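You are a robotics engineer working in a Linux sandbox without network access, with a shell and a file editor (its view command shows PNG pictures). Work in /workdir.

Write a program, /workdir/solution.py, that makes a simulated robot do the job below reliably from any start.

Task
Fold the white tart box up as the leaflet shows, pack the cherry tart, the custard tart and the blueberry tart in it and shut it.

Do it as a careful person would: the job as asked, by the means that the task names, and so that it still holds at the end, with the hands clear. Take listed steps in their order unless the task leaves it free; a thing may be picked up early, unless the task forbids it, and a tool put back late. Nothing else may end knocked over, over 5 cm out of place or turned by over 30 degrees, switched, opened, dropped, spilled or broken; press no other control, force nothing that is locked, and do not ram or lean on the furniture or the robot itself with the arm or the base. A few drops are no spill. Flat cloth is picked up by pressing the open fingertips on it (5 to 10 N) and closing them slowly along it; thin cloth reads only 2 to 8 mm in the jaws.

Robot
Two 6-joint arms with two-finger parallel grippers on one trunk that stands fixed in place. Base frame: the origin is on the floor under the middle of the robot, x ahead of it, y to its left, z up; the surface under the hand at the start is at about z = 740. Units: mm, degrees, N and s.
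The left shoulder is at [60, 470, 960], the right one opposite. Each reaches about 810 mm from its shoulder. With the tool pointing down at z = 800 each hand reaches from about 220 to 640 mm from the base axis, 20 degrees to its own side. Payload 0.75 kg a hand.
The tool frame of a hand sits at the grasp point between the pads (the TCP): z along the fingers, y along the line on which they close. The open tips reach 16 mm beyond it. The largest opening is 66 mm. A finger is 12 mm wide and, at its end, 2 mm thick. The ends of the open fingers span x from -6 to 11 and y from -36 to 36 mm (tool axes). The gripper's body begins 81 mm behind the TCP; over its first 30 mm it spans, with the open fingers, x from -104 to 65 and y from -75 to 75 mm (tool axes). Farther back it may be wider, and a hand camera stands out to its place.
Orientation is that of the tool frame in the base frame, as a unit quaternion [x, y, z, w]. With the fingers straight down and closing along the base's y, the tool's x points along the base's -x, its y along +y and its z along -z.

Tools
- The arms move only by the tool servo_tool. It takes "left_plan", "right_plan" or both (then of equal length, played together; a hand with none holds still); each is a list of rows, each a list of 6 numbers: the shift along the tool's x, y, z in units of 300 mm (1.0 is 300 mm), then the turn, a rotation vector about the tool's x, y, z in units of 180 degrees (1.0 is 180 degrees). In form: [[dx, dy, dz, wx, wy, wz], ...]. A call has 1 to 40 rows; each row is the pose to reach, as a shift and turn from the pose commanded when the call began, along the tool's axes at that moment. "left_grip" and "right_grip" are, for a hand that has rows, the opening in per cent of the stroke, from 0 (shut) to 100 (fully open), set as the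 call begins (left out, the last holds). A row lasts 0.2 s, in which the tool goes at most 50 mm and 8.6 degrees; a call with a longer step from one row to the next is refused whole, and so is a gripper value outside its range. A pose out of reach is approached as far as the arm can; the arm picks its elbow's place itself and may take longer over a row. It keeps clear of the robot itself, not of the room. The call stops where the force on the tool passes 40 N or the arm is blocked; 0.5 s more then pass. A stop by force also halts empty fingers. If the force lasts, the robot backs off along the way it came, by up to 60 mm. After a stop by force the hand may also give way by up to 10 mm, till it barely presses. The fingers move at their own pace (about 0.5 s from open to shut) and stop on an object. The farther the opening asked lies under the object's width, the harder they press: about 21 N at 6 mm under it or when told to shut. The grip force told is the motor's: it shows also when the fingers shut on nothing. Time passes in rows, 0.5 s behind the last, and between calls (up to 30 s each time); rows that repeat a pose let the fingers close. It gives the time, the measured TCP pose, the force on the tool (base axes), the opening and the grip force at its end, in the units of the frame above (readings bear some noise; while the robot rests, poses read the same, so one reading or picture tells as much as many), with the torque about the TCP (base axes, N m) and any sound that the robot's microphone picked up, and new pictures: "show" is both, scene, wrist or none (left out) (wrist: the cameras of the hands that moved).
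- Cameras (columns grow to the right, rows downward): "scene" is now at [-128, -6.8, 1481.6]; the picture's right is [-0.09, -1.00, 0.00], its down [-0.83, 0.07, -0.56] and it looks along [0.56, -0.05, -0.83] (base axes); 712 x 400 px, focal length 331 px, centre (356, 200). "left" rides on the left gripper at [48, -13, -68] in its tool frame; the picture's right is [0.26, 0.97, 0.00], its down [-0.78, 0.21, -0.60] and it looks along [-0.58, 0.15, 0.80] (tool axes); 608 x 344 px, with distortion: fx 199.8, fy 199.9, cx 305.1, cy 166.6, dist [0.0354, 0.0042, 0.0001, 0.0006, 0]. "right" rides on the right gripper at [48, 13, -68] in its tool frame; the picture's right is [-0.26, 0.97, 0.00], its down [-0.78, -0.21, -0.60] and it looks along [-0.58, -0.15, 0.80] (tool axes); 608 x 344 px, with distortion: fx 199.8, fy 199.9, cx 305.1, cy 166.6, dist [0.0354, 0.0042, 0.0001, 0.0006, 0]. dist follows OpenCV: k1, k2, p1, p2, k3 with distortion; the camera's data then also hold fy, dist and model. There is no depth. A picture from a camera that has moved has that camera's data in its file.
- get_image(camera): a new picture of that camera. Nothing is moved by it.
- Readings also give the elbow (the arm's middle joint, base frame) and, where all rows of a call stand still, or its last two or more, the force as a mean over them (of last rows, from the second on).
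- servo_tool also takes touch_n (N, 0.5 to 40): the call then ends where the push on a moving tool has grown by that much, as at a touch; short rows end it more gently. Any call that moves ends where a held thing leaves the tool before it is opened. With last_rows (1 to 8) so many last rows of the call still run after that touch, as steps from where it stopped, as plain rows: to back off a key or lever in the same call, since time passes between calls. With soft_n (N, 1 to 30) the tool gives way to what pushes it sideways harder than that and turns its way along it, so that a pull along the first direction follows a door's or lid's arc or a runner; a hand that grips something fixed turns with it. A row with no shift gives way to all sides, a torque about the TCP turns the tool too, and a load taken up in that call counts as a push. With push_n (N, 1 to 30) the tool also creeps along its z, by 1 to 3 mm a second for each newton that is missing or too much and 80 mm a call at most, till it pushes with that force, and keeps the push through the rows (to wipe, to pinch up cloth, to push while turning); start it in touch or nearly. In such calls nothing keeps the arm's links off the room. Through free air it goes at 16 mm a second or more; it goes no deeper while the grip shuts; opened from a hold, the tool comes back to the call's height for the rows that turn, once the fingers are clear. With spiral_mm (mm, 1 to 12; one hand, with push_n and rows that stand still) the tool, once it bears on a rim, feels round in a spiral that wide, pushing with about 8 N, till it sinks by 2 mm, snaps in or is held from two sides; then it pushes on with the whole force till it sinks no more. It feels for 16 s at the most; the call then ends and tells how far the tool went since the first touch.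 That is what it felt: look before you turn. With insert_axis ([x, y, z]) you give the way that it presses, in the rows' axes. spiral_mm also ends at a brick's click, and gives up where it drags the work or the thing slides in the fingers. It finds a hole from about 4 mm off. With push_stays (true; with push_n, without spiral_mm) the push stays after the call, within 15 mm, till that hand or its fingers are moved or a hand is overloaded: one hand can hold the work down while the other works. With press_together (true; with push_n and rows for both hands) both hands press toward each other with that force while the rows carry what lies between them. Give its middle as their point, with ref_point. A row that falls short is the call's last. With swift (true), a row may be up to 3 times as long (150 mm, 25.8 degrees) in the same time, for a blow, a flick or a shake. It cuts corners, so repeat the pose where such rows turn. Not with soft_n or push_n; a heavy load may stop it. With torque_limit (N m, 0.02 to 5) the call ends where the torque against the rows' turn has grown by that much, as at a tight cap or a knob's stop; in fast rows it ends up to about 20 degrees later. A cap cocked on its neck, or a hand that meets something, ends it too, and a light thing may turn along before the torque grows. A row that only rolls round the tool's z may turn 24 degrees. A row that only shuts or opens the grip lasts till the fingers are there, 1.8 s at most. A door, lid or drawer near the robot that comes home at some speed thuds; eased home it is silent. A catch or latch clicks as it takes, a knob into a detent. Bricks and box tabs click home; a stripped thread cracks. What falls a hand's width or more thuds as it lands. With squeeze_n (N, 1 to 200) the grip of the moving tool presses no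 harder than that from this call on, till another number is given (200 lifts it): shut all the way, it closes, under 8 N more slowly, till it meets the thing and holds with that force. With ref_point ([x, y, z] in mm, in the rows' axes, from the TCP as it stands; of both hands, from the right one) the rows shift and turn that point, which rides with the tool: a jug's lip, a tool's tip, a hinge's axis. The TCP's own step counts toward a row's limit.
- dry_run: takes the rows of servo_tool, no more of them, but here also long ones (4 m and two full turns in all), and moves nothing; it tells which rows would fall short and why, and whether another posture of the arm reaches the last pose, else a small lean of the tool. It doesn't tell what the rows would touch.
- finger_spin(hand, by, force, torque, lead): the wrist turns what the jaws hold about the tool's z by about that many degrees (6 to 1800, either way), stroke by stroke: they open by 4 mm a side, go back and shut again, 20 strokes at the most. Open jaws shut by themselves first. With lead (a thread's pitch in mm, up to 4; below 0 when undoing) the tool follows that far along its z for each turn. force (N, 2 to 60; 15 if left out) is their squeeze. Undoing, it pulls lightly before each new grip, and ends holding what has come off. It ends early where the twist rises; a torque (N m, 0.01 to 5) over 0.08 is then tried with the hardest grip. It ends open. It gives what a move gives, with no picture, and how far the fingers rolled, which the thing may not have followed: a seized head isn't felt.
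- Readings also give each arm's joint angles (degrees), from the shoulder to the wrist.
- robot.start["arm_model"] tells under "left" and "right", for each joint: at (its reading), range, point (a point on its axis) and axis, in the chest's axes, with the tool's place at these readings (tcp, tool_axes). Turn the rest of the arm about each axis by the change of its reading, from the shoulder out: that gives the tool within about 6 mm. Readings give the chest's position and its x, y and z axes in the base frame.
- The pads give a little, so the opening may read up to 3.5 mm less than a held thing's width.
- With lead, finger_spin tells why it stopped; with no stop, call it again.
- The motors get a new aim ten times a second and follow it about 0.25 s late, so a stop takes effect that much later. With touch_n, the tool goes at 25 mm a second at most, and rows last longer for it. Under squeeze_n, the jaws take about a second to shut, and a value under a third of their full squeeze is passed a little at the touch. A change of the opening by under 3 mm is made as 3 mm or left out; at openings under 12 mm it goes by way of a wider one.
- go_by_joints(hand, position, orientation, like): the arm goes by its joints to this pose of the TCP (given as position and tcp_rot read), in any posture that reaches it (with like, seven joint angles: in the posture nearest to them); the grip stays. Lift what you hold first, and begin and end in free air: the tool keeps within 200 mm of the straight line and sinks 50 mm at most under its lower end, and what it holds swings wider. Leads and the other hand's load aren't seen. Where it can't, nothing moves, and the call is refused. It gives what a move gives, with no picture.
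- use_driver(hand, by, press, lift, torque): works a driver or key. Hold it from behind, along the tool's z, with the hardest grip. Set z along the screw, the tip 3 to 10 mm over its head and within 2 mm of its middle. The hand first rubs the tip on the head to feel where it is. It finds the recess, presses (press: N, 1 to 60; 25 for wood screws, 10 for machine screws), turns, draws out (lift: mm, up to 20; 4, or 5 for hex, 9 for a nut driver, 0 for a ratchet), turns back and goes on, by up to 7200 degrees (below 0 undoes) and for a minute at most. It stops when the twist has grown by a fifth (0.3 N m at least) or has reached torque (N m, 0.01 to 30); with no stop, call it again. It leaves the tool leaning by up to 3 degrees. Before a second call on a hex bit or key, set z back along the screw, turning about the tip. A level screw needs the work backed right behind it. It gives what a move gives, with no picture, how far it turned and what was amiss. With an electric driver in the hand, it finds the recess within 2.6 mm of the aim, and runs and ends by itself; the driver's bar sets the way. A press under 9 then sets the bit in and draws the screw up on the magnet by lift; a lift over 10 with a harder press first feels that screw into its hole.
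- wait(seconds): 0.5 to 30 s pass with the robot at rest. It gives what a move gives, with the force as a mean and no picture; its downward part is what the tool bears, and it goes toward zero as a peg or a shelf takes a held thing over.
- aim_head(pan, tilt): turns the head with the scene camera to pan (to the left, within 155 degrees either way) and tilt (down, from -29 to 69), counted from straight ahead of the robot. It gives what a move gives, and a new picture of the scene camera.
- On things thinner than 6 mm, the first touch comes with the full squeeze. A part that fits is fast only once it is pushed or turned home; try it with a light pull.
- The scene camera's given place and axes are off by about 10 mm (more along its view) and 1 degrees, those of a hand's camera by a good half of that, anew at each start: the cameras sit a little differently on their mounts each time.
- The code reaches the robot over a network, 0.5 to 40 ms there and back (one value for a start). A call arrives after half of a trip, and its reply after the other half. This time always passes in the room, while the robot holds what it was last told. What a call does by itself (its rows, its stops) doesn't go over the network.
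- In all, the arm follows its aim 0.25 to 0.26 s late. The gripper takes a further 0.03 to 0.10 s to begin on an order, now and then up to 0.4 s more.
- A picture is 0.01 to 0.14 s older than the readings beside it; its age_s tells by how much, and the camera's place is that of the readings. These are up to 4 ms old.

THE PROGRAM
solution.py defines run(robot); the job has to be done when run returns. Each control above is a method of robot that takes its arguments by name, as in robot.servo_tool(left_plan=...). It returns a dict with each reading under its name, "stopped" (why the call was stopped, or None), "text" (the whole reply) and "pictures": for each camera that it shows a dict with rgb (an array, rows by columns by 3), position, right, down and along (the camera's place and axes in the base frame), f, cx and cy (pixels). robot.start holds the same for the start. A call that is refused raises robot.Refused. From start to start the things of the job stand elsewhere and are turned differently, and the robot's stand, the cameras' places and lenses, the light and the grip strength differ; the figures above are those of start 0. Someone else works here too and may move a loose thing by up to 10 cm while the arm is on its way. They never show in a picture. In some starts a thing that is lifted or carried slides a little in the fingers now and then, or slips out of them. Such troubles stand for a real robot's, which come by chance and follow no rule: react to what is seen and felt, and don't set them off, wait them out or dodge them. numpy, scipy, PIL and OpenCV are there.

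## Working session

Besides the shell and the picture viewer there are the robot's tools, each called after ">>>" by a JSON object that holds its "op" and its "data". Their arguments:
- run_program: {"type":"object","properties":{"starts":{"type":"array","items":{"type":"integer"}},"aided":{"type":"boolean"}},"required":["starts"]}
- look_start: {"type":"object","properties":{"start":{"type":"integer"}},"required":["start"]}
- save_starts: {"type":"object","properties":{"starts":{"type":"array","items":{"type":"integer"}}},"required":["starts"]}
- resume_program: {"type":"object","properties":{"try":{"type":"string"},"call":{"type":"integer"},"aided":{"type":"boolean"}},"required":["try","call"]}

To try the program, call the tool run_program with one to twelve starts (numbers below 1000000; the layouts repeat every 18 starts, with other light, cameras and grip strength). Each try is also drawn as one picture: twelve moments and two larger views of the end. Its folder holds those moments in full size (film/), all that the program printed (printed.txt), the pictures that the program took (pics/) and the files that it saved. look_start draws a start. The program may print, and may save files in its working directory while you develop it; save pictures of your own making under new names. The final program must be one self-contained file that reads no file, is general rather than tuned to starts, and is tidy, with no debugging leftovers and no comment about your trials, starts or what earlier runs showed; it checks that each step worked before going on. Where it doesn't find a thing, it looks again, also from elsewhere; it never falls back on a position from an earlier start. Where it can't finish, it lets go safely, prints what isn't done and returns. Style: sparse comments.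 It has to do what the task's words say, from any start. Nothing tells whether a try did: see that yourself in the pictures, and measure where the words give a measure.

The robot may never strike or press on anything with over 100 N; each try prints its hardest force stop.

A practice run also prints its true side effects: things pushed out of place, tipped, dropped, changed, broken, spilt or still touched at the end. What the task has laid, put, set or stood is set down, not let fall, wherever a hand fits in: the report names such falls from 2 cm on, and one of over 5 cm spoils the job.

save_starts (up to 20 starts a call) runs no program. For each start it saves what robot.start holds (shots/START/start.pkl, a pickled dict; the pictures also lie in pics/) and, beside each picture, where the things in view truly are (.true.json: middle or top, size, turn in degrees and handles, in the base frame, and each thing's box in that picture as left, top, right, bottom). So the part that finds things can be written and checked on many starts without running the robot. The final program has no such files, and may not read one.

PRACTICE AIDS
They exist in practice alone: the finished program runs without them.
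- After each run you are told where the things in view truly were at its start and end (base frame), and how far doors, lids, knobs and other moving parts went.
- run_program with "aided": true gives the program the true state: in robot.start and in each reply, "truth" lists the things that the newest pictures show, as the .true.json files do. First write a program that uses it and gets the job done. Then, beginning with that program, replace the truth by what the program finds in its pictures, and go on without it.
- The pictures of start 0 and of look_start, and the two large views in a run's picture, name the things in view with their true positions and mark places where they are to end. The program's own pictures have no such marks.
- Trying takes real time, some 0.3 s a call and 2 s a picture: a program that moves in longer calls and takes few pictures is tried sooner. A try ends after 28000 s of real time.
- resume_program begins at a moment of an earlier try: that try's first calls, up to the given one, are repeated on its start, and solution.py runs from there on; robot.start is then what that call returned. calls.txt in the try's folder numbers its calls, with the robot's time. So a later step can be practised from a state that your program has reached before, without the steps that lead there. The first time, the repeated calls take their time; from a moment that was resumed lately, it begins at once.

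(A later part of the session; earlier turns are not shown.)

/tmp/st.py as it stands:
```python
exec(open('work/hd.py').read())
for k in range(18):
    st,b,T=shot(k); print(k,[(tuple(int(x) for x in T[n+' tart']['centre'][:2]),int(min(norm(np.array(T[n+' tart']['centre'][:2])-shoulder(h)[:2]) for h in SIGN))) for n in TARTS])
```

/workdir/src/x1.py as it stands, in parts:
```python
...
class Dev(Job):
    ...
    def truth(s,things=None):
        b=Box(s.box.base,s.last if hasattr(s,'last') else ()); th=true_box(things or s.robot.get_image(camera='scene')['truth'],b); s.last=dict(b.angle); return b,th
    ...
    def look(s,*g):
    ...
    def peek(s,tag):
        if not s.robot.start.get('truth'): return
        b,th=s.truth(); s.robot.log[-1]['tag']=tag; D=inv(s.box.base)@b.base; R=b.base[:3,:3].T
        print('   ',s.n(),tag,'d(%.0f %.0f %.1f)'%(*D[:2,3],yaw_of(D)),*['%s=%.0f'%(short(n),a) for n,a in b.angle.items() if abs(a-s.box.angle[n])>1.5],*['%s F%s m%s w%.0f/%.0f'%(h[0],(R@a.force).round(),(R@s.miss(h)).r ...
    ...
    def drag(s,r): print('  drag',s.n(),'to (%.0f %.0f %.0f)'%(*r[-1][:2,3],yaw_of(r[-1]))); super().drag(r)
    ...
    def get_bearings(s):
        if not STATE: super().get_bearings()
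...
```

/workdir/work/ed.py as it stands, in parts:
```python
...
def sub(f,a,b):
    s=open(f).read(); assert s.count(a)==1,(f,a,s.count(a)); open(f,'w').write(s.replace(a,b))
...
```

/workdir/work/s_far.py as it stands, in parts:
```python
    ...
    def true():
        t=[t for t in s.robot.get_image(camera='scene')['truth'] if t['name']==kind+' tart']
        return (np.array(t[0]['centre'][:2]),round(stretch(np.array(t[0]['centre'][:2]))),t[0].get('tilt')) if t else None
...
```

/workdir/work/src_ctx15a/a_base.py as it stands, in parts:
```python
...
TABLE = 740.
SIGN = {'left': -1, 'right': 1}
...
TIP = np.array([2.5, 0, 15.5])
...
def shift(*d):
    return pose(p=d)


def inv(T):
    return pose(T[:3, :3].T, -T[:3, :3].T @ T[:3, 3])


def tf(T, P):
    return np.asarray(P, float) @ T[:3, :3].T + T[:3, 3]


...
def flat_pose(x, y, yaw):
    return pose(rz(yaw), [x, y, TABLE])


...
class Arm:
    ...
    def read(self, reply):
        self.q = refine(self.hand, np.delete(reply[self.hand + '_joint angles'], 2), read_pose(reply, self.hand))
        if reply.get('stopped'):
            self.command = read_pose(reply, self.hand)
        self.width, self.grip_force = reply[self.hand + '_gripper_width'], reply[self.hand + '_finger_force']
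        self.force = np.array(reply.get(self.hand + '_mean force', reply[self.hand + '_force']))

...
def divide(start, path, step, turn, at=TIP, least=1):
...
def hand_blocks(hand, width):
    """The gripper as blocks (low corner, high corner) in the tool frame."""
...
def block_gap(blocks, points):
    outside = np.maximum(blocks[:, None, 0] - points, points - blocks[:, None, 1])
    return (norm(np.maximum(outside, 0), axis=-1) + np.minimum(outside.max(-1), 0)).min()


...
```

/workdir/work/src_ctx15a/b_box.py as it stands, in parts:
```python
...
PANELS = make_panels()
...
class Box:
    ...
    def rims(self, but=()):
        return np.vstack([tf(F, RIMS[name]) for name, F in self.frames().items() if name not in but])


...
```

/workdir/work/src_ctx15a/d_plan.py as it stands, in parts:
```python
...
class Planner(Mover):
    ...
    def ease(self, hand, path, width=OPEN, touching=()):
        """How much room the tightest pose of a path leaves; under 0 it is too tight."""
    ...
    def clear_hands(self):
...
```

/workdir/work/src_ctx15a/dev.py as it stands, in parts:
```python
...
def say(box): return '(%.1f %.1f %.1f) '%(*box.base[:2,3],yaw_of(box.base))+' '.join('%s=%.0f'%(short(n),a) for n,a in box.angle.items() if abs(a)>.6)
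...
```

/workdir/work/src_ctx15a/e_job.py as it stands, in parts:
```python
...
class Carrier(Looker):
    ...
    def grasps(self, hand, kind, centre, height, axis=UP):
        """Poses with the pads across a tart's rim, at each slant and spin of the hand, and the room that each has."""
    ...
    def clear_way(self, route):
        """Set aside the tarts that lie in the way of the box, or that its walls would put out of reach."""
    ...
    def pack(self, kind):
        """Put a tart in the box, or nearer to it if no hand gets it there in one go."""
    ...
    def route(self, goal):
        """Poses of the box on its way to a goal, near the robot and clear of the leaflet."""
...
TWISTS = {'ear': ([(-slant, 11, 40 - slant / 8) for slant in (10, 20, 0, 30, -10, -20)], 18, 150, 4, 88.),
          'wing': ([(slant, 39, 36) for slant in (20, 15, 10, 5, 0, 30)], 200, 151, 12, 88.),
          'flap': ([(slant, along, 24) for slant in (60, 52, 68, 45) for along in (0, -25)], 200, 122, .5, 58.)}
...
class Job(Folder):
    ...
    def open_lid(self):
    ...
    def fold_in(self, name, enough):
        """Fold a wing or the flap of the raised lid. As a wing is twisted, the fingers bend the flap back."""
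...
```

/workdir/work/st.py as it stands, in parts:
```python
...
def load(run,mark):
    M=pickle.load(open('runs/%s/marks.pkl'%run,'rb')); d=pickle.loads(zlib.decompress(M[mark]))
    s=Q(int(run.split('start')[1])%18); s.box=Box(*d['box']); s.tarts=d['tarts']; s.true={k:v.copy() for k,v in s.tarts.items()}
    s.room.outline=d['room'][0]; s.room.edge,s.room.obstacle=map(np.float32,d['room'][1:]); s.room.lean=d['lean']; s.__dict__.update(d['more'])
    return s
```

```bash
cd /workdir; cat work/st.py; cat work/fake.py; sed -n 1,425p src/a_base.py
```

```text
import zlib
exec(open('work/fake.py').read().split("def ev(k)")[0])
def load(run,mark):
    M=pickle.load(open('runs/%s/marks.pkl'%run,'rb')); d=pickle.loads(zlib.decompress(M[mark]))
    s=Q(int(run.split('start')[1])%18); s.box=Box(*d['box']); s.tarts=d['tarts']; s.true={k:v.copy() for k,v in s.tarts.items()}
    s.room.outline=d['room'][0]; s.room.edge,s.room.obstacle=map(np.float32,d['room'][1:]); s.room.lean=d['lean']; s.__dict__.update(d['more'])
    return s
import sys,types,io,contextlib
exec(open('work/hd.py').read())
for f in ('d_plan','e_job'): exec(compile(open('/workdir/src/%s.py'%f).read(),'/workdir/src/%s.py'%f,'exec'))
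class Q(Job):
    # seed 0: exact; seeds 1..99: creep and vision noise; from 100: layout shaken too
    def __init__(s,k,seed=0):
        Mover.__init__=lambda s,r: None; Calibration.__init__=lambda *a: None
        s.arm={h:Arm(h) for h in SIGN}; s.clicks=0; super().__init__(types.SimpleNamespace(start=None)); s.robot=types.SimpleNamespace(Refused=KeyboardInterrupt)
        st,b,T=shot(k); s.box=b; s.out=[]; s.worst={}; s.what='start'; s.rng=np.random.default_rng(seed*100+k); s.seed=seed; s.n=0
        for h,a in s.arm.items(): a.goal=PARK[h]; a.width=66; a.grip_force=0; a.q=ik(h,a.goal)
        p=st['pictures']['scene']; v=View(p,told_pose(p),(15,1.5)); fit(Box(b.base),[v],np.r_[[.001]*3,b.slack()],(12,8,4,3,2))
        if PARKED.get(k): v=View(*PARKED[k],(1,1))
        d=shift(*s.noise(4,2),0); v.camera=d@v.camera; b.base=d@b.base
        s.room.add_table(v,b); s.room.add_leaflet(v,b)
        s.true={n:np.array(T[n+' tart']['centre'][:2])+d[:2,3] for n in TARTS}
        if seed>=100:
            for _ in range(200):
                B=shift(*s.noise(30,2),0)@b.base@pose(rz(s.noise(7,1)[0])); c={n:x+s.noise(35,2) for n,x in s.true.items()}; cl=s.clearance([Box(B)]); P=np.array(list(c.values()))
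                if s.gap_at(B)>-10 and s.room.support(Box(B).rims())>-5 and s.room.grid.read(cl,P).min()>35 and s.room.support(P)>35 and stretch(P).max()<690 and P[:,0].min()>260 and s.room.gap(np.c_[P,[TABLE]*3])>50 and min(norm(P-np.roll(P,1,0),axis=1))>65:
                    b.base=B; s.true=c; break
        s.out.append('[%.0f %.0f %.0f]'%(*b.base[:2,3],yaw_of(b.base))+' '.join('%s(%.0f,%.0f)'%(n[:2],*x) for n,x in s.true.items())+' |')
    def noise(s,sd,n): return s.rng.normal(0,sd*(s.seed>0),n)
    def creep(s,sd=4): s.box.base=shift(*s.noise(sd,2),0)@s.box.base@pose(rz(s.noise(.6,1)[0]))
    def wait(s,t): pass
    def shove(s,n):
        if n!='near side' or not __import__('os').environ.get('PUSH'): return
        for _ in range(int(s.rng.uniform(5,14))):
            s.box.base=s.box.base@shift(0,2,0); cl=s.clearance([s.box])
            for k in s.true:
                if s.room.grid.read(cl,s.true[k])[0]<24: s.true[k]=s.true[k]+2*s.box.base[:2,1]; s.out.append('!'+k[:2])
    def anchor(s): pass
    def get_bearings(s): s.calibration.places=[]; s.survey(8); s.find_tarts()
    def survey(s,n): s.clear_hands(); s.calibration.places.append(s.box.base[:3,3].copy()); s.surveys+=1; s.out.append('SV')
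    def view(s,n): pass
    def look(s,*a): pass
    def follow(s,b,*a): return 1,s.box
    def peek(s,*a): pass
    def meddle(s,k):
        for _ in range(50):
            a=s.rng.uniform(0,360); p=s.true[k]+s.rng.uniform(50,100)*np.array([cos(a),sin(a)])
            if s.room.support(p)>30 and p[0]>230 and s.room.gap([*p,TABLE])>38 and s.room.grid.read(s.clearance([s.box]),p)[0]>30 and all(norm(p-c)>58 for o,c in s.true.items() if o!=k):
                s.true[k]=p; s.out.append('*%s(%.0f,%.0f)'%(k[:2],*p)); return
    def check_tart(s,h,k):
        if __import__('os').environ.get('MOVE') and s.arm[h].width>65 and not s.packed(k):
            s.comes=getattr(s,'comes',0)+1
            if not hasattr(s,'when'): s.when=2*s.rng.integers(0,7 if s.room.obstacle.min()<0 and s.room.gap([600,300,TABLE])<150 else 3)+1
            if s.comes==s.when: s.meddle(k)
        super().check_tart(h,k)
    def note_tarts(s,v,kinds,*a):
        for k in kinds: s.tarts[k]=s.true[k].copy(); s.axes[k]=UP; s.unsure=s.unsure-{k}
    def settle(s,*a): pass
    def insist(s,*a,**k): pass
    def box_at(s,b):
        inn=[k for k in s.tarts if s.packed(k)]; super().box_at(b); s.true.update({k:s.tarts[k].copy() for k in inn})
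    def carry(s,kind,hand,pick,put):
        s.n+=1; s.out.append('%s:%s(%.0f,%.0f)%d/%d'%(kind[:2],hand[0],*tf(put,PAD)[:2],*[round(deg(np.arccos(-T[2,2]))) for T in (pick,put)])); super().carry(kind,hand,pick,put); s.true[kind]=tf(put,PAD)[:2]+s.noise(2.5,2)
    def set_down(s,h,T,above=24):
        if not above and s.arm[h].width==45:
            k=min(s.true,key=lambda k:norm(s.true[k]-tf(T,PAD)[:2])); s.true[k]=s.true[k]+tf(T,PAD)[:2]-tf(s.pick,PAD)[:2]; s.out.append('IN:%s%s(%.0f,%.0f)'%(k[:2],h[0],*s.true[k]))
        super().set_down(h,T,above)
    def pinch(s,k,h,T): s.pick=T; super().pinch(k,h,T)
    def moved(s,r,t): s.box_at(r[-1]); s.creep(2); s.out.append('%s[%.0f %.0f %.0f g%.0f]'%(t,*r[-1][:2,3],yaw_of(r[-1]),min(s.gap_at(b) for b in r)+18))
    def slide(s,r): super().slide(r); s.moved(r,'')
    def drag(s,r): super().drag(r); s.moved(r,'drag')
    def see_to(s,what,*a,**k): s.what=what; s.out.append(''.join(w[0] for w in what.split()[2:]).upper()); super().see_to(what,*a,**k)
    def lift_edge(s,h,n,q): super().lift_edge(h,n,q); s.box.angle.update({'inner':18} if n=='inner' else {n:28}); s.creep(); s.shove(n)
    def fold_over(s,h,n): super().fold_over(h,n); s.box.angle[n]=(90+s.noise(2,1)[0]) if n!='flap' else 60; s.creep(2); s.box.angle.update({e:-36. for e in CREASES if PANELS[e][0]==n}); s.shove(n)
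    def twist(s,h,n): super().twist(h,n); s.box.angle[n]=TWISTS[n.split()[-1]][4]; s.box.angle['flap']=-4 if 'wing' in n else s.box.angle['flap']; s.creep(1 if 'ear' not in n else 2)
    def seat_tabs(s,t): super().seat_tabs(t); s.clicks=2; s.creep(2)
    def pack_tarts(s): s.what='pack'; s.out.append('P'); super().pack_tarts()
    def go(s,h,*path,grip=None,press=None,squeeze_n=None,**k):
        a=s.arm[h]
        if grip is not None: a.width=45 if squeeze_n==3 else grip
        if press is not None: a.press=press
        for T in divide(a.goal,path,30,10):
            q=ik(h,T)
            if q is None: raise Failed('REACH')
            P=tf(T,block_points(hand_blocks(h,a.width)))
            for t,m in (('j',min((q-Q_MIN).min(),(Q_MAX-q).min(),q[4]-8,q[2]-20)-3),('deck',block_gap(DECK,P)-12),('leaf',s.room.gap(P)-10)):
                if m<s.worst.get((s.what,t),0): s.worst[s.what,t]=m
        a.goal=T; a.q=q
PARKED=pickle.load(open('work/parked.pkl','rb'))
def ev(a):
    t=time.time(); s=Q(*a); f=io.StringIO(); bad=''
    with contextlib.redirect_stdout(f):
        s.do()
    msgs=f.getvalue().split('\n')[:-1]; bad=''.join(m for m in msgs if 'Not done' in m); msgs=[m for m in msgs if not m.startswith(('Not done','The box is'))]; w={'%s %s'%k:round(v) for k,v in s.worst.items() if v<-2}
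    return a,bad,s.n,'%d:%d t%.0f '%(*a,time.time()-t)+' '.join(s.out)[:700]+' '+bad+('\n      '+str(w) if w else '')+''.join('\n      %dx %s'%(msgs.count(m),m) for m in dict.fromkeys(msgs)),len(msgs)
if __name__=='__main__':
    import multiprocessing as mp
    # fake.py seeds layouts [-v]
    seeds=eval('[%s]'%sys.argv[1]) if len(sys.argv)>1 else [0]; ks=eval('[%s]'%sys.argv[2]) if len(sys.argv)>2 else range(18); R=[]
    for r in mp.Pool(int(__import__('os').environ.get('NP',2))).imap(ev,[(k,sd) for sd in seeds for k in ks]):
        R.append(r)
        if r[1] or r[4] or '-v' in sys.argv: print(r[3],flush=True)
    print('failed',[r[0] for r in R if r[1]],'of',len(R),'carries',np.mean([r[2] for r in R]))
from contextlib import suppress
from functools import partial
from itertools import islice, product

import cv2
import numpy as np
from scipy.ndimage import map_coordinates
from scipy.optimize import least_squares
from scipy.spatial.transform import Rotation

rad, deg, norm = np.radians, np.degrees, np.linalg.norm
TABLE = 740.
SIGN = {'left': -1, 'right': 1}
OTHER = {'left': 'right', 'right': 'left'}
TIP = np.array([2.5, 0, 15.5])


class Failed(Exception):
    pass


class Stopped(Failed):
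    pass


class NoRoom(Failed):
    pass


# ---------------------------------------------------------------- poses

def unit(v):
    return np.asarray(v, float) / norm(v)


def cos(a):
    return np.cos(rad(a))


def sin(a):
    return np.sin(rad(a))


def rx(a):
    return np.array([[1, 0, 0], [0, cos(a), -sin(a)], [0, sin(a), cos(a)]])


def ry(a):
    return np.array([[cos(a), 0, sin(a)], [0, 1, 0], [-sin(a), 0, cos(a)]])


def rz(a):
    return np.array([[cos(a), -sin(a), 0], [sin(a), cos(a), 0], [0, 0, 1]])


def rotv(v):
    return cv2.Rodrigues(rad(np.asarray(v, float)))[0]


def logr(R):
    return deg(Rotation.from_matrix(R).as_rotvec())


def pose(R=np.eye(3), p=(0, 0, 0)):
    T = np.eye(4)
    T[:3, :3], T[:3, 3] = R, p
    return T


def shift(*d):
    return pose(p=d)


def inv(T):
    return pose(T[:3, :3].T, -T[:3, :3].T @ T[:3, 3])


def tf(T, P):
    return np.asarray(P, float) @ T[:3, :3].T + T[:3, 3]


def place(R, p, at=TIP):
    """The pose with orientation R whose point `at` lies at p."""
    return pose(R, np.asarray(p, float) - R @ np.asarray(at, float))


def blend(A, B, t, at=TIP):
    R = A[:3, :3] @ rotv(logr(A[:3, :3].T @ B[:3, :3]) * t)
    return place(R, tf(A, at) * (1 - t) + tf(B, at) * t, at)


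def apart(A, B, at=TIP):
    return norm(tf(A, at) - tf(B, at)), norm(logr(A[:3, :3].T @ B[:3, :3]))


def flat_pose(x, y, yaw):
    return pose(rz(yaw), [x, y, TABLE])


def bearing(v):
    return deg(np.arctan2(v[1], v[0]))


def yaw_of(T):
    return bearing(T[:, 0])


def tilt_of(axis):
    return deg(np.arccos(np.clip(axis[2], -1, 1)))


def wrap(a):
    return (a + 180) % 360 - 180


DOWN = ry(180)


# ---------------------------------------------------------------- arms

Q_MIN = np.array([-175, -104, 2, -175, -105, -175])
Q_MAX = np.array([175, 70, 178, 175, 126, 175])
STIFFNESS = np.array([.75, 3.5, 3.6, .8, 1.9, .2])  # N m per degree


def shoulder(hand):
    return np.array([60, -470. * SIGN[hand], 960])


def chain(hand, q):
    """Tool pose, and a point and the axis of each joint."""
    s, p0 = SIGN[hand], shoulder(hand)
    R1 = rz(s * q[0])
    R2 = R1 @ ry(q[1])
    R3 = R2 @ ry(q[2])
    R4 = R3 @ rz(s * q[3])
    R5 = R4 @ ry(q[4])
    R6 = R5 @ rz(s * q[5])
    p1 = p0 + R2 @ [59.55, 0, 300]
    p2 = p1 + R3[:, 2] * 300
    axes = np.array([[0, 0, s], R1[:, 1], R2[:, 1], s * R3[:, 2], R4[:, 1], s * R5[:, 2]])
    return pose(R6, p2 + R6[:, 2] * 199.8), np.array([p0, p0, p1, p2, p2, p2]), axes


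def fk(hand, q):
    return chain(hand, q)[0]


def ik(hand, T):
    s = SIGN[hand]
    w = T[:3, 3] - T[:3, 2] * 199.8 - shoulder(hand)
    upper, kink = np.hypot(59.55, 300), np.arctan2(59.55, 300)
    c = (w @ w - upper ** 2 - 300 ** 2) / (600 * upper)
    if abs(c) > 1:
        return None
    bend = np.arccos(c)
    rise = np.arctan2(np.hypot(w[0], w[1]), w[2]) - np.arctan2(300 * np.sin(bend), upper + 300 * c)
    q1, q2, q3 = deg([np.arctan2(w[1], w[0]), rise - kink, bend + kink])
    M = (rz(q1) @ ry(q2 + q3)).T @ T[:3, :3]
    q4, q5, q6 = deg([np.arctan2(M[1, 2], M[0, 2]), np.arccos(np.clip(M[2, 2], -1, 1)),
                      np.arctan2(M[2, 1], -M[2, 0])])
    return np.array([s * q1, q2, q3, s * q4, q5, s * q6])


def refine(hand, q, goal):
    """The joint angles near q that give a pose."""
    for _ in range(2):
        T, P, A = chain(hand, q)
        J = np.r_[np.cross(A, T[:3, 3] - P).T, A.T * 100]
        miss = np.r_[goal[:3, 3] - T[:3, 3], 100 * rad(logr(goal[:3, :3] @ T[:3, :3].T))]
        q = q + deg(np.linalg.solve(J.T @ J + np.eye(6) * 100, J.T @ miss))
    return q


def joint_margin(hand, T):
    q = ik(hand, T)
    return -99 if q is None else min((q - Q_MIN).min(), (Q_MAX - q).min())


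def gravity_torque(hand, q):
    T, P, A = chain(hand, q)
    masses = ((P[0] + P[2]) / 2, .8, 1), ((P[2] + P[3]) / 2, .8, 2), (tf(T, [-8, 0, -130]), .9, 5)
    return sum(m * (np.arange(6) <= last) * (A * np.cross(p - P, [0, 0, -.00981])).sum(1)
               for p, m, last in masses)


def read_pose(reply, hand):
    return pose(Rotation.from_quat(reply[hand + '_tcp_rot']).as_matrix(), reply[hand + '_position'])


class Arm:
    """One arm: where it truly is, and what to command so that it gets to a goal."""

    def __init__(self, hand):
        self.hand = hand
        self.cal = np.zeros(18)  # joint offsets, sag per N m, camera mount
        # A joint trails its command by a constant, by its weight, and by friction.
        self.lag = np.c_[np.zeros(6), [0, .05, 0, 0, 0, 0], [.15, .5, .45, .15, .4, .25], [0, .04, .04, 0, 0, 0]]
        spread = ([.05, 0, .1, 0], [.2, .05, .2, .03], [.2, .08, .2, .05], [.1, .3, .1, 0], [.1, .3, .2, 0],
                  [.1, 0, .1, 0])
        self.lag_cov = np.array([np.diag(np.square(s)) for s in spread])
        self.sense = np.zeros(6)
        self.load, self.press, self.trim = np.zeros(6), 0, 0
        self.command = self.goal = None

    def read(self, reply):
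        self.q = refine(self.hand, np.delete(reply[self.hand + '_joint angles'], 2), read_pose(reply, self.hand))
        if reply.get('stopped'):
            self.command = read_pose(reply, self.hand)
        self.width, self.grip_force = reply[self.hand + '_gripper_width'], reply[self.hand + '_finger_force']
        self.force = np.array(reply.get(self.hand + '_mean force', reply[self.hand + '_force']))

    def error(self, q, cal=None):
        cal = self.cal if cal is None else cal
        return cal[:6] + cal[6:12] * gravity_torque(self.hand, q)

    @property
    def pose(self):
        return fk(self.hand, self.q + self.error(self.q))

    def solve(self, T):
        q = ik(self.hand, T)
        if q is None:
            raise Failed('a pose is out of reach')
        return q - self.error(q)

    def lag_terms(self, q):
        G = gravity_torque(self.hand, q)
        return np.c_[np.ones(6), G, -self.sense, -self.sense * abs(G)]

    def give(self, q, load):
        """How far the joints yield to a force (load[:3]) exerted at a tool point (load[3:])."""
        T, P, A = chain(self.hand, q)
        return np.cross(A, tf(T, load[3:]) - P) @ load[:3] / 1000 / STIFFNESS

    def downward(self, q, strain):
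        """The downward force that a strain of the joints amounts to."""
        T, P, A = chain(self.hand, q)
        J = np.r_[np.cross(A, T[:3, 3] - P).T / 1000, A.T * .1]
        return -np.linalg.solve(J @ J.T + np.eye(6) * 1e-4, J @ (strain * STIFFNESS))[2]

    def commands(self, path, load, free):
        """Poses to command along a path, and the joints that end up sliding."""
        pressing = load[:3].any()
        loaded = pressing or self.load[:3].any()
        last = self.q if free else self.solve(self.goal)
        run, out = np.zeros(6), []
        for i, T in enumerate(path):
            q = self.solve(T)
            step, last, t = q - last, q, (i + 1) / len(path)
            self.sense = np.clip(self.sense * (.5 if pressing else .8) + step / (.1 if loaded else .07), -1, 1)
            run = np.where(run * step > 0, run + step, step)
            lag = self.lag_terms(q) * self.lag
            give = self.give(q, self.load) * (1 - t) + self.give(q, load) * t
            if pressing:
                # What is added against friction must neither lift the hand off nor trip the force stop.
                press, added = self.downward(q, give), -self.downward(q, lag[:, 2:].sum(1))
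                excess = added - np.clip(added, -.15 * press, max(0, min(.25 * press, 27 - press)))
                give += self.give(q, np.r_[0, 0, excess, load[3:]])
            out.append(fk(self.hand, q - lag.sum(1) + give))
        self.goal, self.load = path[-1], load
        lesson = abs(run) > .6, self.lag_terms(q), q - lag.sum(1)
        if not pressing:
            # Left on, what is added against friction would make the joints creep past the goal.
            out += [out[-1], fk(self.hand, q - lag[:, :2].sum(1))]
            self.sense = np.zeros(6)
        return out, lesson

    def learn(self, sliding, terms, commanded):
        seen = self.q - commanded
        for j in np.flatnonzero(sliding):
            P, h = self.lag_cov[j], terms[j]
            gain = P @ h / (h @ P @ h + .01)
            self.lag[j] += gain * np.clip(seen[j] - h @ self.lag[j], -.6, .6)
            P += np.diag([.0005, 0, .0005, 0]) - np.outer(gain, h @ P)


def divide(start, path, step, turn, at=TIP, least=1):
    out = []
    for T in path:
        far, angle = apart(start, T, at)
        n = int(max(least, np.ceil(far / step - 1e-6), np.ceil(angle / turn - 1e-6)))
        out += [blend(start, T, (i + 1) / n, at) for i in range(n)]
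        start = T
    return out


class Mover:
    def __init__(self, robot):
        self.robot = robot
        self.arm = {hand: Arm(hand) for hand in SIGN}
        self.clicks = 0
        self.take(robot.start)

    def take(self, reply):
        self.clicks += str(reply.get('heard')).count('click')
        for arm in self.arm.values():
            arm.read(reply)
        return reply

    def anchor(self):
        """Make the commanded poses known by commanding the present ones; a stop leaves them some mm off."""
        for hand, arm in self.arm.items():
            T = arm.command = fk(hand, arm.q)
            with suppress(self.robot.Refused):
                self.take(self.robot.go_by_joints(hand=hand, position=T[:3, 3].tolist(),
                                                  orientation=Rotation.from_matrix(T[:3, :3]).as_quat().tolist(),
                                                  like=np.insert(arm.q, 2, 0).tolist()))

    def press_again(self, hand):
        """A stop ends the push of both hands."""
        if self.arm[hand].press:
            self.go(hand, self.arm[hand].goal)

    def wait(self, seconds):
        """An overloaded hand may be eased off meanwhile, even with no stop told."""
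        before = {hand: norm(arm.force) for hand, arm in self.arm.items()}
        reply = self.take(self.robot.wait(seconds=seconds))
        if reply['stopped'] or any(norm(reply[hand + '_force']) < before[hand] - 15 for hand in SIGN):
            self.anchor()
            for hand in SIGN:
                self.press_again(hand)

    def go(self, hand, *path, step=25, turn=6, rows=1, hold=0, free=True, grip=None, press=None, at=TIP,
           push=(0, 0), carrying=False, **options):
        """Lead the hand through true poses; press is a downward force at the tool point `at`."""
        arm = self.arm[hand]
        if press and arm.press:
            felt = norm(arm.force)
            arm.trim = .8 * arm.trim + np.clip(felt, .85 * arm.press, 30) - felt
            arm.trim = np.clip(arm.trim, -.6 * press, .3 * press)
        elif press is not None:
            arm.trim = 0
        if press is not None:
            arm.press = press
        load = arm.load if press is None else np.r_[push, -press - arm.trim, at]
        free = free and not load[:3].any() and not arm.load[:3].any()
        if press:
            rows = max(rows, int(abs(arm.solve(path[-1]) - arm.solve(arm.goal)).max() / 5 / len(path)))
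        commands, lesson = arm.commands(divide(arm.goal, path, step, turn, least=rows), load, free)
        plan = divide(arm.command, commands, 48, 8.3, at=(0, 0, 0)) + commands[-1:] * hold
        if grip is not None:
            options[hand + '_grip'] = float(np.clip(grip / .66, 0, 100))
        while plan:
            part, plan = plan[:40], plan[40:]
            steps = [inv(arm.command) @ T for T in part]
            options[hand + '_plan'] = [(D[:3, 3] / 300).tolist() + (logr(D[:3, :3]) / 180).tolist() for D in steps]
            reply, arm.command = self.robot.servo_tool(**options), part[-1]
            self.take(reply)
            if reply['stopped'] or 'out of reach' in reply['text']:
                self.anchor()
                if carrying or 'left the tool' not in (reply['stopped'] or ''):
                    arm.goal, arm.load, arm.press = arm.pose, np.zeros(6), 0
                    self.press_again(OTHER[hand])
                    raise Stopped('the %s hand was stopped (%s)' % (hand, reply['stopped'] or 'out of reach'))
                self.press_again(OTHER[hand])
                nearest = np.argmin([sum(apart(arm.command, T)) for T in part])
                plan = divide(arm.command, part[nearest:] + plan, 48, 8.3, at=(0, 0, 0))
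        if free and norm(self.miss(hand)) > 25:
            self.anchor()
            self.press_again(OTHER[hand])
            self.go(hand, arm.goal, free=False, carrying=carrying)
        elif free and norm(arm.force) < 4:
            arm.learn(*lesson)

    def miss(self, hand, at=TIP):
        arm = self.arm[hand]
        return tf(arm.pose, at) - tf(arm.goal, at)

    def settle(self, hand, tolerance=.8):
        for _ in range(3):
            if norm(self.miss(hand)) > tolerance:
                self.go(hand, self.arm[hand].goal)

    def insist(self, hand, at=TIP, limit=12, tolerance=1.):
        """Push on until a tool point is where it should be, against what resists it."""
        arm = self.arm[hand]
        goal, extra = arm.goal, np.zeros(3)
        for _ in range(4):
            miss = tf(goal, at) - tf(arm.pose, at)
            if norm(miss) < tolerance or norm(extra) > limit - .1:
                break
            extra += miss
            extra *= min(1, limit / norm(extra))
            self.go(hand, shift(*extra) @ goal, free=False, rows=2)

    def rise(self, hand, height, **options):
        """Go up, and toward the shoulder as far as the arm's reach asks for."""
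        T = self.arm[hand].goal
        inward, up = unit(shoulder(hand)[:2] - T[:2, 3]), max(0, TABLE + height - tf(T, TIP)[2])
        for back in (0, 5, 10, 20, 35):
            above = shift(*inward * back, up) @ T
            if joint_margin(hand, above) > 0 and ik(hand, above)[2] > 22:
                break
        self.go(hand, above, **options)


# ---------------------------------------------------------------- clearance

def hand_blocks(hand, width):
    """The gripper as blocks (low corner, high corner) in the tool frame."""
    w, y = width / 2, 13 * SIGN[hand]
    blocks = [[(-37, -75, -108), (17, 75, -78)], [(-40, -35, -215), (30, 35, -108)],
              [(17, y - 22, -110), (65, y + 22, -66)], [(-118, -25, -145), (-37, 25, -95)]]
    for back, front, half, thick in ((0, 15.5, 7, 5), (-16, 0, 13, 11), (-36, -16, 20, 18), (-78, -36, 28, 26)):
        blocks += [[(-half, w, back), (half, w + thick, front)], [(-half, -w - thick, back), (half, -w, front)]]
    return np.array(blocks, float)


GRID = np.stack(np.meshgrid(*[[0, .5, 1]] * 3), -1).reshape(-1, 1, 3)
DECK = np.array([[(-400, -605, 0), (185, 605, 833)]], float)


def block_points(blocks):
    return (blocks[:, 0] + GRID * (blocks[:, 1] - blocks[:, 0])).reshape(-1, 3)


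def block_gap(blocks, points):
    outside = np.maximum(blocks[:, None, 0] - points, points - blocks[:, None, 1])
    return (norm(np.maximum(outside, 0), axis=-1) + np.minimum(outside.max(-1), 0)).min()


def forearm(hand, T):
    _, P, _ = chain(hand, ik(hand, T))
    return np.linspace(P[2], P[3], 8)
```

```bash
cd /workdir; cat > work/k5.py <<'E'
exec(open('work/st.py').read())
s=load('094_start135',712); s.calibration.places=[s.box.base[:3,3].copy()]
print(s.tarts, s.box.angle, s.box.base[:2,3])
s.tarts['cherry']=np.array([404,20.]); s.true['cherry']=s.tarts['cherry'].copy()
og=s.go
def go(h,*path,**k):
    a=s.arm[h]; P=divide(a.goal,path,10,4); R=s.box.rims(); R=R[R[:,2]>TABLE+8]
    g=[block_gap(hand_blocks(h,a.width),tf(inv(T),R)) for T in P]
    print(h,len(path),'to',tf(path[-1],TIP).round(),'gap min %.0f at %d/%d end %.0f'%(min(g),np.argmin(g),len(g),g[-1]),'ease end %.0f'%s.ease(h,[path[-1]],63,['custard']))
    og(h,*path,**k)
s.go=go
s.pack('custard'); print(s.out[-3:])
E
OMP_NUM_THREADS=1 python work/k5.py; grep -l 'lid wing' runs/0{79,90}_*/printed.txt | head -3; grep -h 'tipped' runs/0{79,90}_*/printed.txt | cut -c1-200 | head -20
```

```text
failed [] of 18 carries 5.111111111111111
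{'blueberry': array([615., 194.]), 'cherry': array([ 591.5, -190.5]), 'custard': array([575., 103.])} {'front': np.float64(89.9990386008793), 'top': np.float64(81.00006396179612), 'inner': np.float64(98.00006306297783), 'back': np.float64(32.66957926044133), 'lid': np.float64(14.593937431151826), 'flap': np.float64(59.802181920961814), 'near side': np.float64(89.99968434383733), 'near wing': np.float64(89.34476554492683), 'near front ear': np.float64(89.99996985306294), 'near back ear': np.float64(85.1230083875917), 'far side': np.float64(89.99899937788142), 'far wing': np.float64(87.5100576351935), 'far front ear': np.float64(89.99999263411351), 'far back ear': np.float64(87.09158786148146)} [431.3 -15. ]
left 1 to [300. 440. 950.] gap min 178 at 0/1 end 178 ease end 84
left 19 to [578. 104. 815.] gap min -3 at 47/70 end 7 ease end -1
left 1 to [578. 104. 772.] gap min -2 at 3/5 end -1 ease end -18
left 1 to [578. 104. 746.] gap min -0 at 0/3 end 1 ease end -13
left 1 to [578. 104. 746.] gap min 1 at 0/1 end 1 ease end -13
left 1 to [578. 104. 810.] gap min -1 at 3/7 end 7 ease end -4
left 17 to [406. -51. 810.] gap min 8 at 0/34 end 34 ease end 35
left 1 to [406. -51. 773.] gap min 21 at 3/4 end 21 ease end 11
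left 1 to [406. -51. 749.] gap min 14 at 2/3 end 14 ease end -5
left 1 to [406. -51. 749.] gap min 14 at 0/1 end 14 ease end -5
left 1 to [406. -51. 830.] gap min 8 at 0/9 end 41 ease end 41
['[331 216 -38]ch(510,-100) cu(456,-14) bl(616,189) |', 'cu:l(406,-48)24/24']
    959 tipped d(-9 3 1.0) fro=44 top=56 inn=64 nw=90 nfe=88 fw=89 ffe=88 l F[-0.  1.  1.] m[-2.  5.  1.] w54/0 r F[ 0. -0. -1.] m[ 0. -1. -1.] w40/0
    1002 tipped d(-8 6 1.4) fro=42 top=56 inn=64 nfe=88 fw=89 l F[-1. -1.  0.] m[ 0.  1. -1.] w54/0 r F[ 1. -1. -1.] m[ 0. -1. -1.] w40/0
    863 tipped d(3 4 -0.3) fla=62 fw=93 l F[ 0. -0.  1.] m[-2.  5.  4.] w54/0 r F[-0.  1.  0.] m[ 1. -1. -0.] w40/0
    948 tipped d(1 1 -0.2) lid=55 nw=90 fw=94 fbe=87 l F[-1.  0.  0.] m[-2.  6.  1.] w54/0 r F[ 1. -2. -0.] m[ 3. -2. -0.] w40/0
    913 tipped d(-0 1 -0.0) fw=91 l F[-1.  0.  1.] m[0. 6. 7.] w54/0 r F[-0.  1. -1.] m[1. 2. 1.] w40/0
    928 tipped d(-1 -1 0.3) fla=62 nw=90 fw=94 l F[-1.  1.  0.] m[-2.  4.  4.] w54/0 r F[1. 0. 0.] m[ 1. -1.  5.] w40/0
    877 tipped d(0 -8 -0.0) top=86 inn=94 bac=90 lid=54 nw=90 fw=89 l F[-1.  0.  0.] m[-2.  5.  1.] w54/0 r F[ 0. -2.  0.] m[ 0. -1. -0.] w40/0
    858 tipped d(-0 1 -0.5) top=87 inn=92 fw=94 l F[-2. -0.  1.] m[-3.  5.  2.] w54/0 r F[-0. -1.  0.] m[-1. -2.  2.] w40/0
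    964 tipped d(2 -1 -0.3) bac=90 lid=54 nw=90 fw=90 fbe=87 l F[-0.  1.  0.] m[-3.  6.  2.] w54/0 r F[ 0. -0.  0.] m[ 1. -3. -1.] w40/0
    1026 tipped d(2 3 0.4) nw=89 fw=94 l F[-1.  1.  0.] m[-2.  5.  1.] w53/0 r F[ 0.  1. -0.] m[-1. -1.  0.] w40/0
    932 tipped d(6 -6 -1.0) nw=90 fw=94 l F[0. 0. 0.] m[-2.  6.  2.] w54/0 r F[ 0. -1. -1.] m[ 0. -1. -0.] w40/0
    877 tipped d(2 2 0.2) fw=94 l F[-0.  1.  1.] m[-3.  5. -0.] w54/0 r F[-0.  1. -0.] m[1. 2. 0.] w40/0
    964 tipped d(0 -1 -0.2) bac=90 lid=59 fw=90 fbe=88 l F[-0.  2.  0.] m[-1.  7. -1.] w54/0 r F[ 0. -1. -2.] m[ 1. -1. -1.] w40/0
```

```bash
cd /workdir; grep -n -A25 '^def script' runs/093_start1/solution.py; cat work/mk.sh; cat work/final.sh; cat runs/093_start1/dev.txt 2>/dev/null | tail -20 | cut -c1-200;  tail -20 runs/093_start1/printed.txt | cut -c1-200; grep -h 'waited.*w=' runs/094*/dev.txt | cut -c1-150
```

```text
2313:def script(s):
2314-    s.get_bearings()
2315-    s.open_lid()
2316-    s.fold_in('far wing', 83)
2317-    s.fold_in('near wing', 83)
2318-    s.fold_in('flap', 50)
2319-    s.clear_hands(); s.peek('end')
# mk.sh [try call]...
cd /workdir; cat src/a_base.py src/b_box.py src/c_see.py src/d_plan.py src/e_job.py src/dev.py src/x1.py src/s.py > solution.py
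python3 - "$@" >> solution.py <<'P'
import pickle,base64,sys,numpy as np
a=sys.argv[1:]
def sig(r): return [float(x) for x in (r['left_position']+r['right_position'] if 'left_position' in r else list(list(r['pictures'].values())[0]['rgb'][::7,::7].mean((0,1)))*2)]
for t,c in zip(a[::2],a[1::2]):
    c,m=(c.split(':')*2)[:2]
    L=pickle.load(open('runs/%s/log.pkl'%t,'rb')); M=pickle.load(open('runs/%s/marks.pkl'%t,'rb')); off=M.get('off',0)
    print('STATES.append((%r,%s,%r,%r))'%(base64.b64encode(M[int(m)]),c,sig(L[int(c)-off]),t))
P
python3 -m py_compile solution.py
cd /workdir; cat src/a_base.py src/b_box.py src/c_see.py src/d_plan.py src/e_job.py src/f_run.py > solution.py; python3 -m py_compile solution.py
== 165 fold the flap t442
# 168 (389 38 -96) err [-4.8  0.9  0.1] sh0.75 SAW fla=33/-4
    171 at d(0 5 -0.1) fla=-4 nw=85 l F[-1.  1. -1.] m[ 0. -0. -1.] w36/0 r F[ 2. -1. 22.] m[-1.  1.  2.] w0/25
    173 shut d(0 5 -0.1) fla=-4 nw=85 l F[-0.  0. -0.] m[ 0. -0. -0.] w0/26 r F[ 2. -1. 22.] m[-1.  1.  2.] w0/25
    175 a62 d(0 5 -0.1) fla=-4 nw=85 l F[-0. -0. -0.] m[-0.  0.  2.] w0/25 r F[ 2. -1. 22.] m[-1.  1.  2.] w0/25
    177 a92 d(0 5 -0.1) fla=-4 nw=85 l F[-1. -1.  0.] m[ 1. -0.  1.] w0/26 r F[ 3. -1. 22.] m[-1.  1.  2.] w0/25
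    179 a122 d(0 5 -0.1) fla=-4 nw=85 l F[1. 1. 0.] m[1. 1. 1.] w0/26 r F[ 2. -1. 22.] m[-1.  1.  2.] w0/24
    181 waited d(0 5 -0.1) fla=-4 nw=85 l F[ 0.  0. -0.] m[1. 1. 1.] w0/26 r F[ 2. -1. 22.] m[-1.  1.  2.] w0/25
    185 left d(0 5 -0.1) fla=-4 nw=85 l F[-0.  1.  0.] m[-1. -1.  0.] w24/0 r F[ 2. -1. 20.] m[-1.  1.  2.] w0/25
# 186 (389 38 -96) bac=37 lid=1 fla=-4 err [-5.   0.2  0.1] sh0.87
    196 at d(1 5 -0.0) fla=-4 nw=85 l F[ 1.  1. -0.] m[-0. -1. -1.] w36/0 r F[ 2. -1. 22.] m[-1.  1.  2.] w0/25
    198 shut d(1 5 -0.0) nw=85 l F[ 0. -0. -0.] m[ 0. -1. -0.] w2/33 r F[ 2. -1. 22.] m[-1.  1.  2.] w0/26
    200 a40 d(1 5 -0.2) lid=3 fla=39 nw=85 l F[-0. -0.  2.] m[0. 1. 1.] w2/33 r F[ 1.  1. 22.] m[-1.  1.  2.] w0/25
    202 a81 d(1 5 -0.1) lid=4 fla=79 nw=85 l F[-0. -0. -1.] m[1. 0. 1.] w2/33 r F[ 1. -0. 21.] m[-2.  1.  2.] w0/25
    204 a122 d(1 5 -0.1) lid=4 fla=120 nw=85 l F[0. 1. 1.] m[1. 1. 0.] w2/33 r F[ 2. -1. 22.] m[-2.  1.  2.] w0/25
    206 waited d(1 5 -0.1) lid=4 fla=120 nw=85 l F[ 0.  1. -0.] m[1. 1. 0.] w2/34 r F[ 1. -0. 22.] m[-2.  1.  2.] w0/25
    210 left d(1 5 -0.0) bac=35 fla=59 nw=85 l F[ 1. -0. -2.] m[-0.  0. -2.] w24/0 r F[ 2.  0. 21.] m[-2.  1.  2.] w0/25
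# 211 (389 39 -96) fla=59 err [-4.6  0.7 -0. ] sh0.85
    218 end d(2 4 -0.3) nw=85
calls 218 real 575
    664 waited d(2 5 -0.2) bac=40 lid=7 fla=-10 fw=148 l F[ 2.  1. -1.] m[-0.  1. -1.] w2/32 r F[ 2. -3. 21.] m[-1.  1.  1.] w0/24
    681 waited d(3 5 0.2) fla=-30 nw=144 l F[-6. -2.  4.] m[ 1. -2.  1.] w3/32 r F[ 1. -2. 21.] m[-1.  2.  1.] w0/25
    541 waited d(-0 -0 0.1) fla=-8 nbe=86 fw=149 l F[-0. -0.  0.] m[ 0. -1.  0.] w2/33 r F[ 1. -1. 19.] m[-1.  1. -1.] w0/25
    556 waited d(-1 0 -0.1) fla=-25 nw=149 nbe=86 l F[-1. -0.  0.] m[ 1. -0.  1.] w2/33 r F[ 1. -1. 19.] m[-1.  1. -1.] w0/26
    570 waited d(-1 0 0.2) fla=120 nw=88 nbe=86 l F[ 2.  1. -2.] m[2. 1. 0.] w2/33 r F[ 1. -1. 19.] m[-1.  1. -0.] w0/25
    578 waited d(1 1 0.2) fla=-11 nbe=87 fw=149 l F[ 0.  1. -1.] m[-2.  1. -0.] w2/26 r F[ 1. -1. 20.] m[-1.  1. -0.] w0/18
    592 waited d(-1 2 0.6) bac=40 lid=4 fla=-26 nw=145 nbe=87 l F[-2. -1.  1.] m[-1. -1. -1.] w3/26 r F[ 1. -1. 19.] m[-1.  1. -0.] w0/19
    607 waited d(-0 1 0.3) bac=36 lid=9 fla=120 nw=86 nbe=87 l F[ 3.  2. -0.] m[-0.  1.  1.] w2/26 r F[ 0. -1. 19.] m[-1.  1. -0.] w0/18
    586 waited d(-2 -1 0.4) fla=-12 nbe=86 fw=149 l F[ 1.  1. -2.] m[-1.  1. -1.] w2/27 r F[ 0.  0. 18.] m[ 0.  2. -0.] w0/21
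    600 waited d(-1 -0 0.3) fla=-25 nw=148 nbe=86 l F[-1. -0.  0.] m[ 1. -1.  1.] w2/27 r F[ 0.  0. 18.] m[ 0.  2. -0.] w0/22
    621 waited d(-1 -9 -0.1) bac=40 lid=4 fla=-16 nbe=86 fw=148 fbe=87 l F[ 1.  1. -2.] m[-0. -0. -1.] w2/23 r F[ 1. -1. 21.] m[-0.  2.  1.] w0/18
    636 waited d(-1 -8 -0.3) lid=4 fla=-27 nw=148 l F[ 1.  1. -2.] m[-1. -0.  0.] w2/23 r F[ 1. -1. 21.] m[-1.  2.  1.] w0/18
    640 waited d(0 1 -0.2) fla=-9 nbe=89 fw=149 l F[ 1.  1. -1.] m[-1.  1. -2.] w2/33 r F[ 1. -2. 20.] m[ 1.  1. -1.] w0/26
    657 waited d(1 1 -0.1) lid=6 fla=-26 nw=146 l F[-5. -2.  2.] m[-1. -2. -1.] w2/34 r F[ 1. -1. 19.] m[ 1.  1. -1.] w0/26
    705 waited d(1 1 -0.4) lid=10 fla=120 nw=87 l F[-1. -0. -0.] m[ 2. -0.  2.] w2/32 r F[ 3. -3. 21.] m[ 0.  1. -1.] w0/26
    694 waited d(1 -2 0.3) bac=39 lid=10 fla=-12 fw=150 fbe=87 l F[ 1.  1. -1.] m[-2.  2. -1.] w2/28 r F[ 2. -2. 22.] m[-0. -0. -0.] w0/22
    710 waited d(0 -2 0.0) fla=-28 nw=146 nbe=87 fbe=87 l F[-1.  0. -1.] m[0. 1. 0.] w2/28 r F[ 1. -1. 21.] m[-0. -0. -0.] w0/22
    751 waited d(1 -2 0.2) lid=14 fla=121 nw=87 nbe=87 fbe=87 l F[ 1.  1. -1.] m[ 0.  0. -0.] w2/27 r F[ 4. -4. 23.] m[ 0. -0. -1.] w0/22
    620 waited d(1 4 0.2) lid=6 fla=-9 nbe=87 fw=149 l F[ 1.  1. -1.] m[-2. -0. -1.] w2/23 r F[ 1. -2. 20.] m[-1.  0. -1.] w0/16
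    634 waited d(2 4 0.1) fla=-27 nw=146 nbe=87 l F[-4. -3.  3.] m[-1. -2. -1.] w2/23 r F[ 1. -1. 19.] m[-1.  1. -1.] w0/16
    636 waited d(5 -6 -0.3) bac=39 lid=13 fla=-11 nbe=87 fw=149 fbe=87 l F[ 1.  2. -2.] m[-2.  2. -2.] w2/33 r F[ 2. -2. 20.] m[-1.  1. -1.] w0/26
    650 waited d(6 -6 -0.7) fla=-27 nw=148 l F[-2.  0.  0.] m[-2.  1. -1.] w2/33 r F[ 1. -2. 20.] m[-1.  2. -1.] w0/26
    701 waited d(7 -4 -0.9) bac=32 lid=18 fla=119 nw=88 nbe=87 l F[2. 1. 0.] m[ 2. -1.  2.] w2/33 r F[ 3. -3. 20.] m[ 0.  2. -1.] w0/25
    654 waited d(2 2 0.5) lid=7 fla=-8 nbe=87 fw=149 l F[-0.  1. -0.] m[-1. -0. -0.] w2/33 r F[ 1. -1. 17.] m[-1.  1. -1.] w0/24
    671 waited d(2 2 0.8) lid=6 fla=-27 nw=146 nbe=87 l F[-2. -0.  1.] m[-0. -1.  0.] w2/33 r F[ 1. -1. 17.] m[-1.  1. -1.] w0/25
    714 waited d(0 3 0.6) lid=10 fla=119 fw=88 l F[ 1.  1. -2.] m[ 1. -1.  2.] w2/33 r F[ 2. -2. 20.] m[-0.  1. -1.] w0/26
    545 waited d(3 -3 -0.2) bac=40 lid=2 fla=-12 fw=150 fbe=87 l F[ 1.  1. -2.] m[-1.  1. -0.] w2/33 r F[ 2. -2. 20.] m[-1. -1. -0.] w0/26
    561 waited d(3 -2 -0.1) fla=-22 nw=148 fbe=87 l F[0. 1. 0.] m[1. 1. 0.] w2/33 r F[ 2. -2. 20.] m[-1. -1.  0.] w0/26
    744 waited d(-7 1 1.2) bac=41 lid=2 fla=-10 fw=149 l F[ 2.  1. -2.] m[-0. -1. -1.] w2/33 r F[ 2. -2. 20.] m[-2.  1. -1.] w0/23
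    760 waited d(-5 1 1.1) fla=-27 nw=147 l F[-0.  0. -0.] m[ 0. -2.  1.] w2/33 r F[ 1. -1. 20.] m[-3.  1. -1.] w0/23
```

```bash
cd /workdir; cat > work/k6.py <<'E'
exec(open('work/st.py').read())
s=load('094_start135',712); s.tarts={}; s.room.obstacle=s.room.obstacle*0+500
for base in ((395,-30,-82),(435,-15,-88)):
    s.box.base=flat_pose(*base); R=s.box.rims([n for n in PANELS if n not in('lid','flap','near wing','far wing')])
    print(base,'   y:',*['%4d'%y for y in range(320,-121,-30)])
    for x in range(660,480,-20):
        row=[]
        for y in range(320,-121,-30):
            c=np.array([x,y],float); s.tarts={'custard':c}; b=-99
            for h in SIGN:
                for T,room in s.grasps(h,'custard',c,13):
                    if room>-27:
                        g=min(block_gap(hand_blocks(h,63),tf(inv(shift(0,0,z)@T),R)) for z in (0,34,68))
                        b=max(b,min(g,room+27))
            row.append(b)
        print('%22d'%x,*['%4d'%r for r in row])
E
OMP_NUM_THREADS=1 python work/k6.py 2>&1 | tail -22
```

```text
failed [] of 18 carries 5.111111111111111
(395, -30, -82)    y:  320  290  260  230  200  170  140  110   80   50   20  -10  -40  -70 -100
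                   660   66   59   60   60   50   47   37   26    8  -99  -99  -99  -99  -99   21
                   640   76   74   67   58   62   54   47   30   27    8  -99  -99  -99   21   37
                   620   79   77   76   72   63   52   44   41   30   26    5  -99   20   31   46
                   600   88   86   71   63   59   47   43   38   29   24   23   16   30   46   52
                   580   89   78   62   55   50   37   32   29   22   23   22   12   29   34   51
                   560   76   66   47   35   31   28   26   24   23   22   25   13   27   23   39
                   540   58   47   36   16   15   12    9   21   19   20   16   13   26   30   43
                   520   51   44   28   22   21   21   23   18   12   15    3    5    8   10   30
                   500   55   40   21   20   16   11   13    5    1    9  -99  -99    0  -99  -99
(435, -15, -88)    y:  320  290  260  230  200  170  140  110   80   50   20  -10  -40  -70 -100
                   660   66   59   51   41   35   23   20    9    8  -99  -99  -99  -99  -99   21
                   640   64   56   43   35   24   21   21   21    5    8  -99  -99  -99   21   37
                   620   58   50   34   26   21   19   17   11   10    3    1  -99   13   27   38
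                   600   49   41   22   13   17   17   11    3    2    2    6  -99   11   13   33
                   580   55   32   24   18   18   12    1    0    6    7  -99  -99    5   15   21
                   560   52   30   20   18   11    4   -1   -2    6    3   -4  -99    5    7   21
                   540   52   30   17   17   11  -99  -99   -2   -1  -99    5    4    3  -99    8
                   520   51   30   16    6    5  -99  -99  -99  -99  -99    6   17    8  -99  -99
                   500   49   30   16    2   -3  -99  -99  -99  -99  -99   28   35   25    0  -99
```

```bash
cd /workdir; cat work/ed.py; python - <<'E'
exec(open('work/ed.py').read())
sub(E,"'wing': ([(slant, 39, 36) for slant in (20, 15, 10, 5, 0, 30)], 200, 151, 12, 88.),","'wing': ([(slant, 48, 39) for slant in (20, 15, 10, 5, 0, 30)], 200, 158, 10, 91.),")
E
cat > src/s.py <<'E'
def script(s):
    s.get_bearings()
    r=s.route(flat_pose(395,-30,-82)); s.clear_way(r); s.drag(r); s.look()
    s.open_lid()
    s.fold_in('far wing', 83)
    s.fold_in('near wing', 83)
    s.fold_in('flap', 50)
    s.clear_hands(); s.peek('end'); print(say(s.truth()[0]))
E
bash work/mk.sh; cat work/src_ctx15a/s.py
```

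```text
A,B,C,D,E=['/workdir/src/%s.py'%f for f in ('a_base','b_box','c_see','d_plan','e_job')]
def sub(f,a,b):
    s=open(f).read(); assert s.count(a)==1,(f,a,s.count(a)); open(f,'w').write(s.replace(a,b))
def between(f,a,b,new):
    s=open(f).read(); assert s.count(a)==1,(f,a,s.count(a)); i=s.index(a); j=s.index(b,i+len(a)) if b else len(s); open(f,'w').write(s[:i]+new+s[j:])
def script(s): s.do()
```

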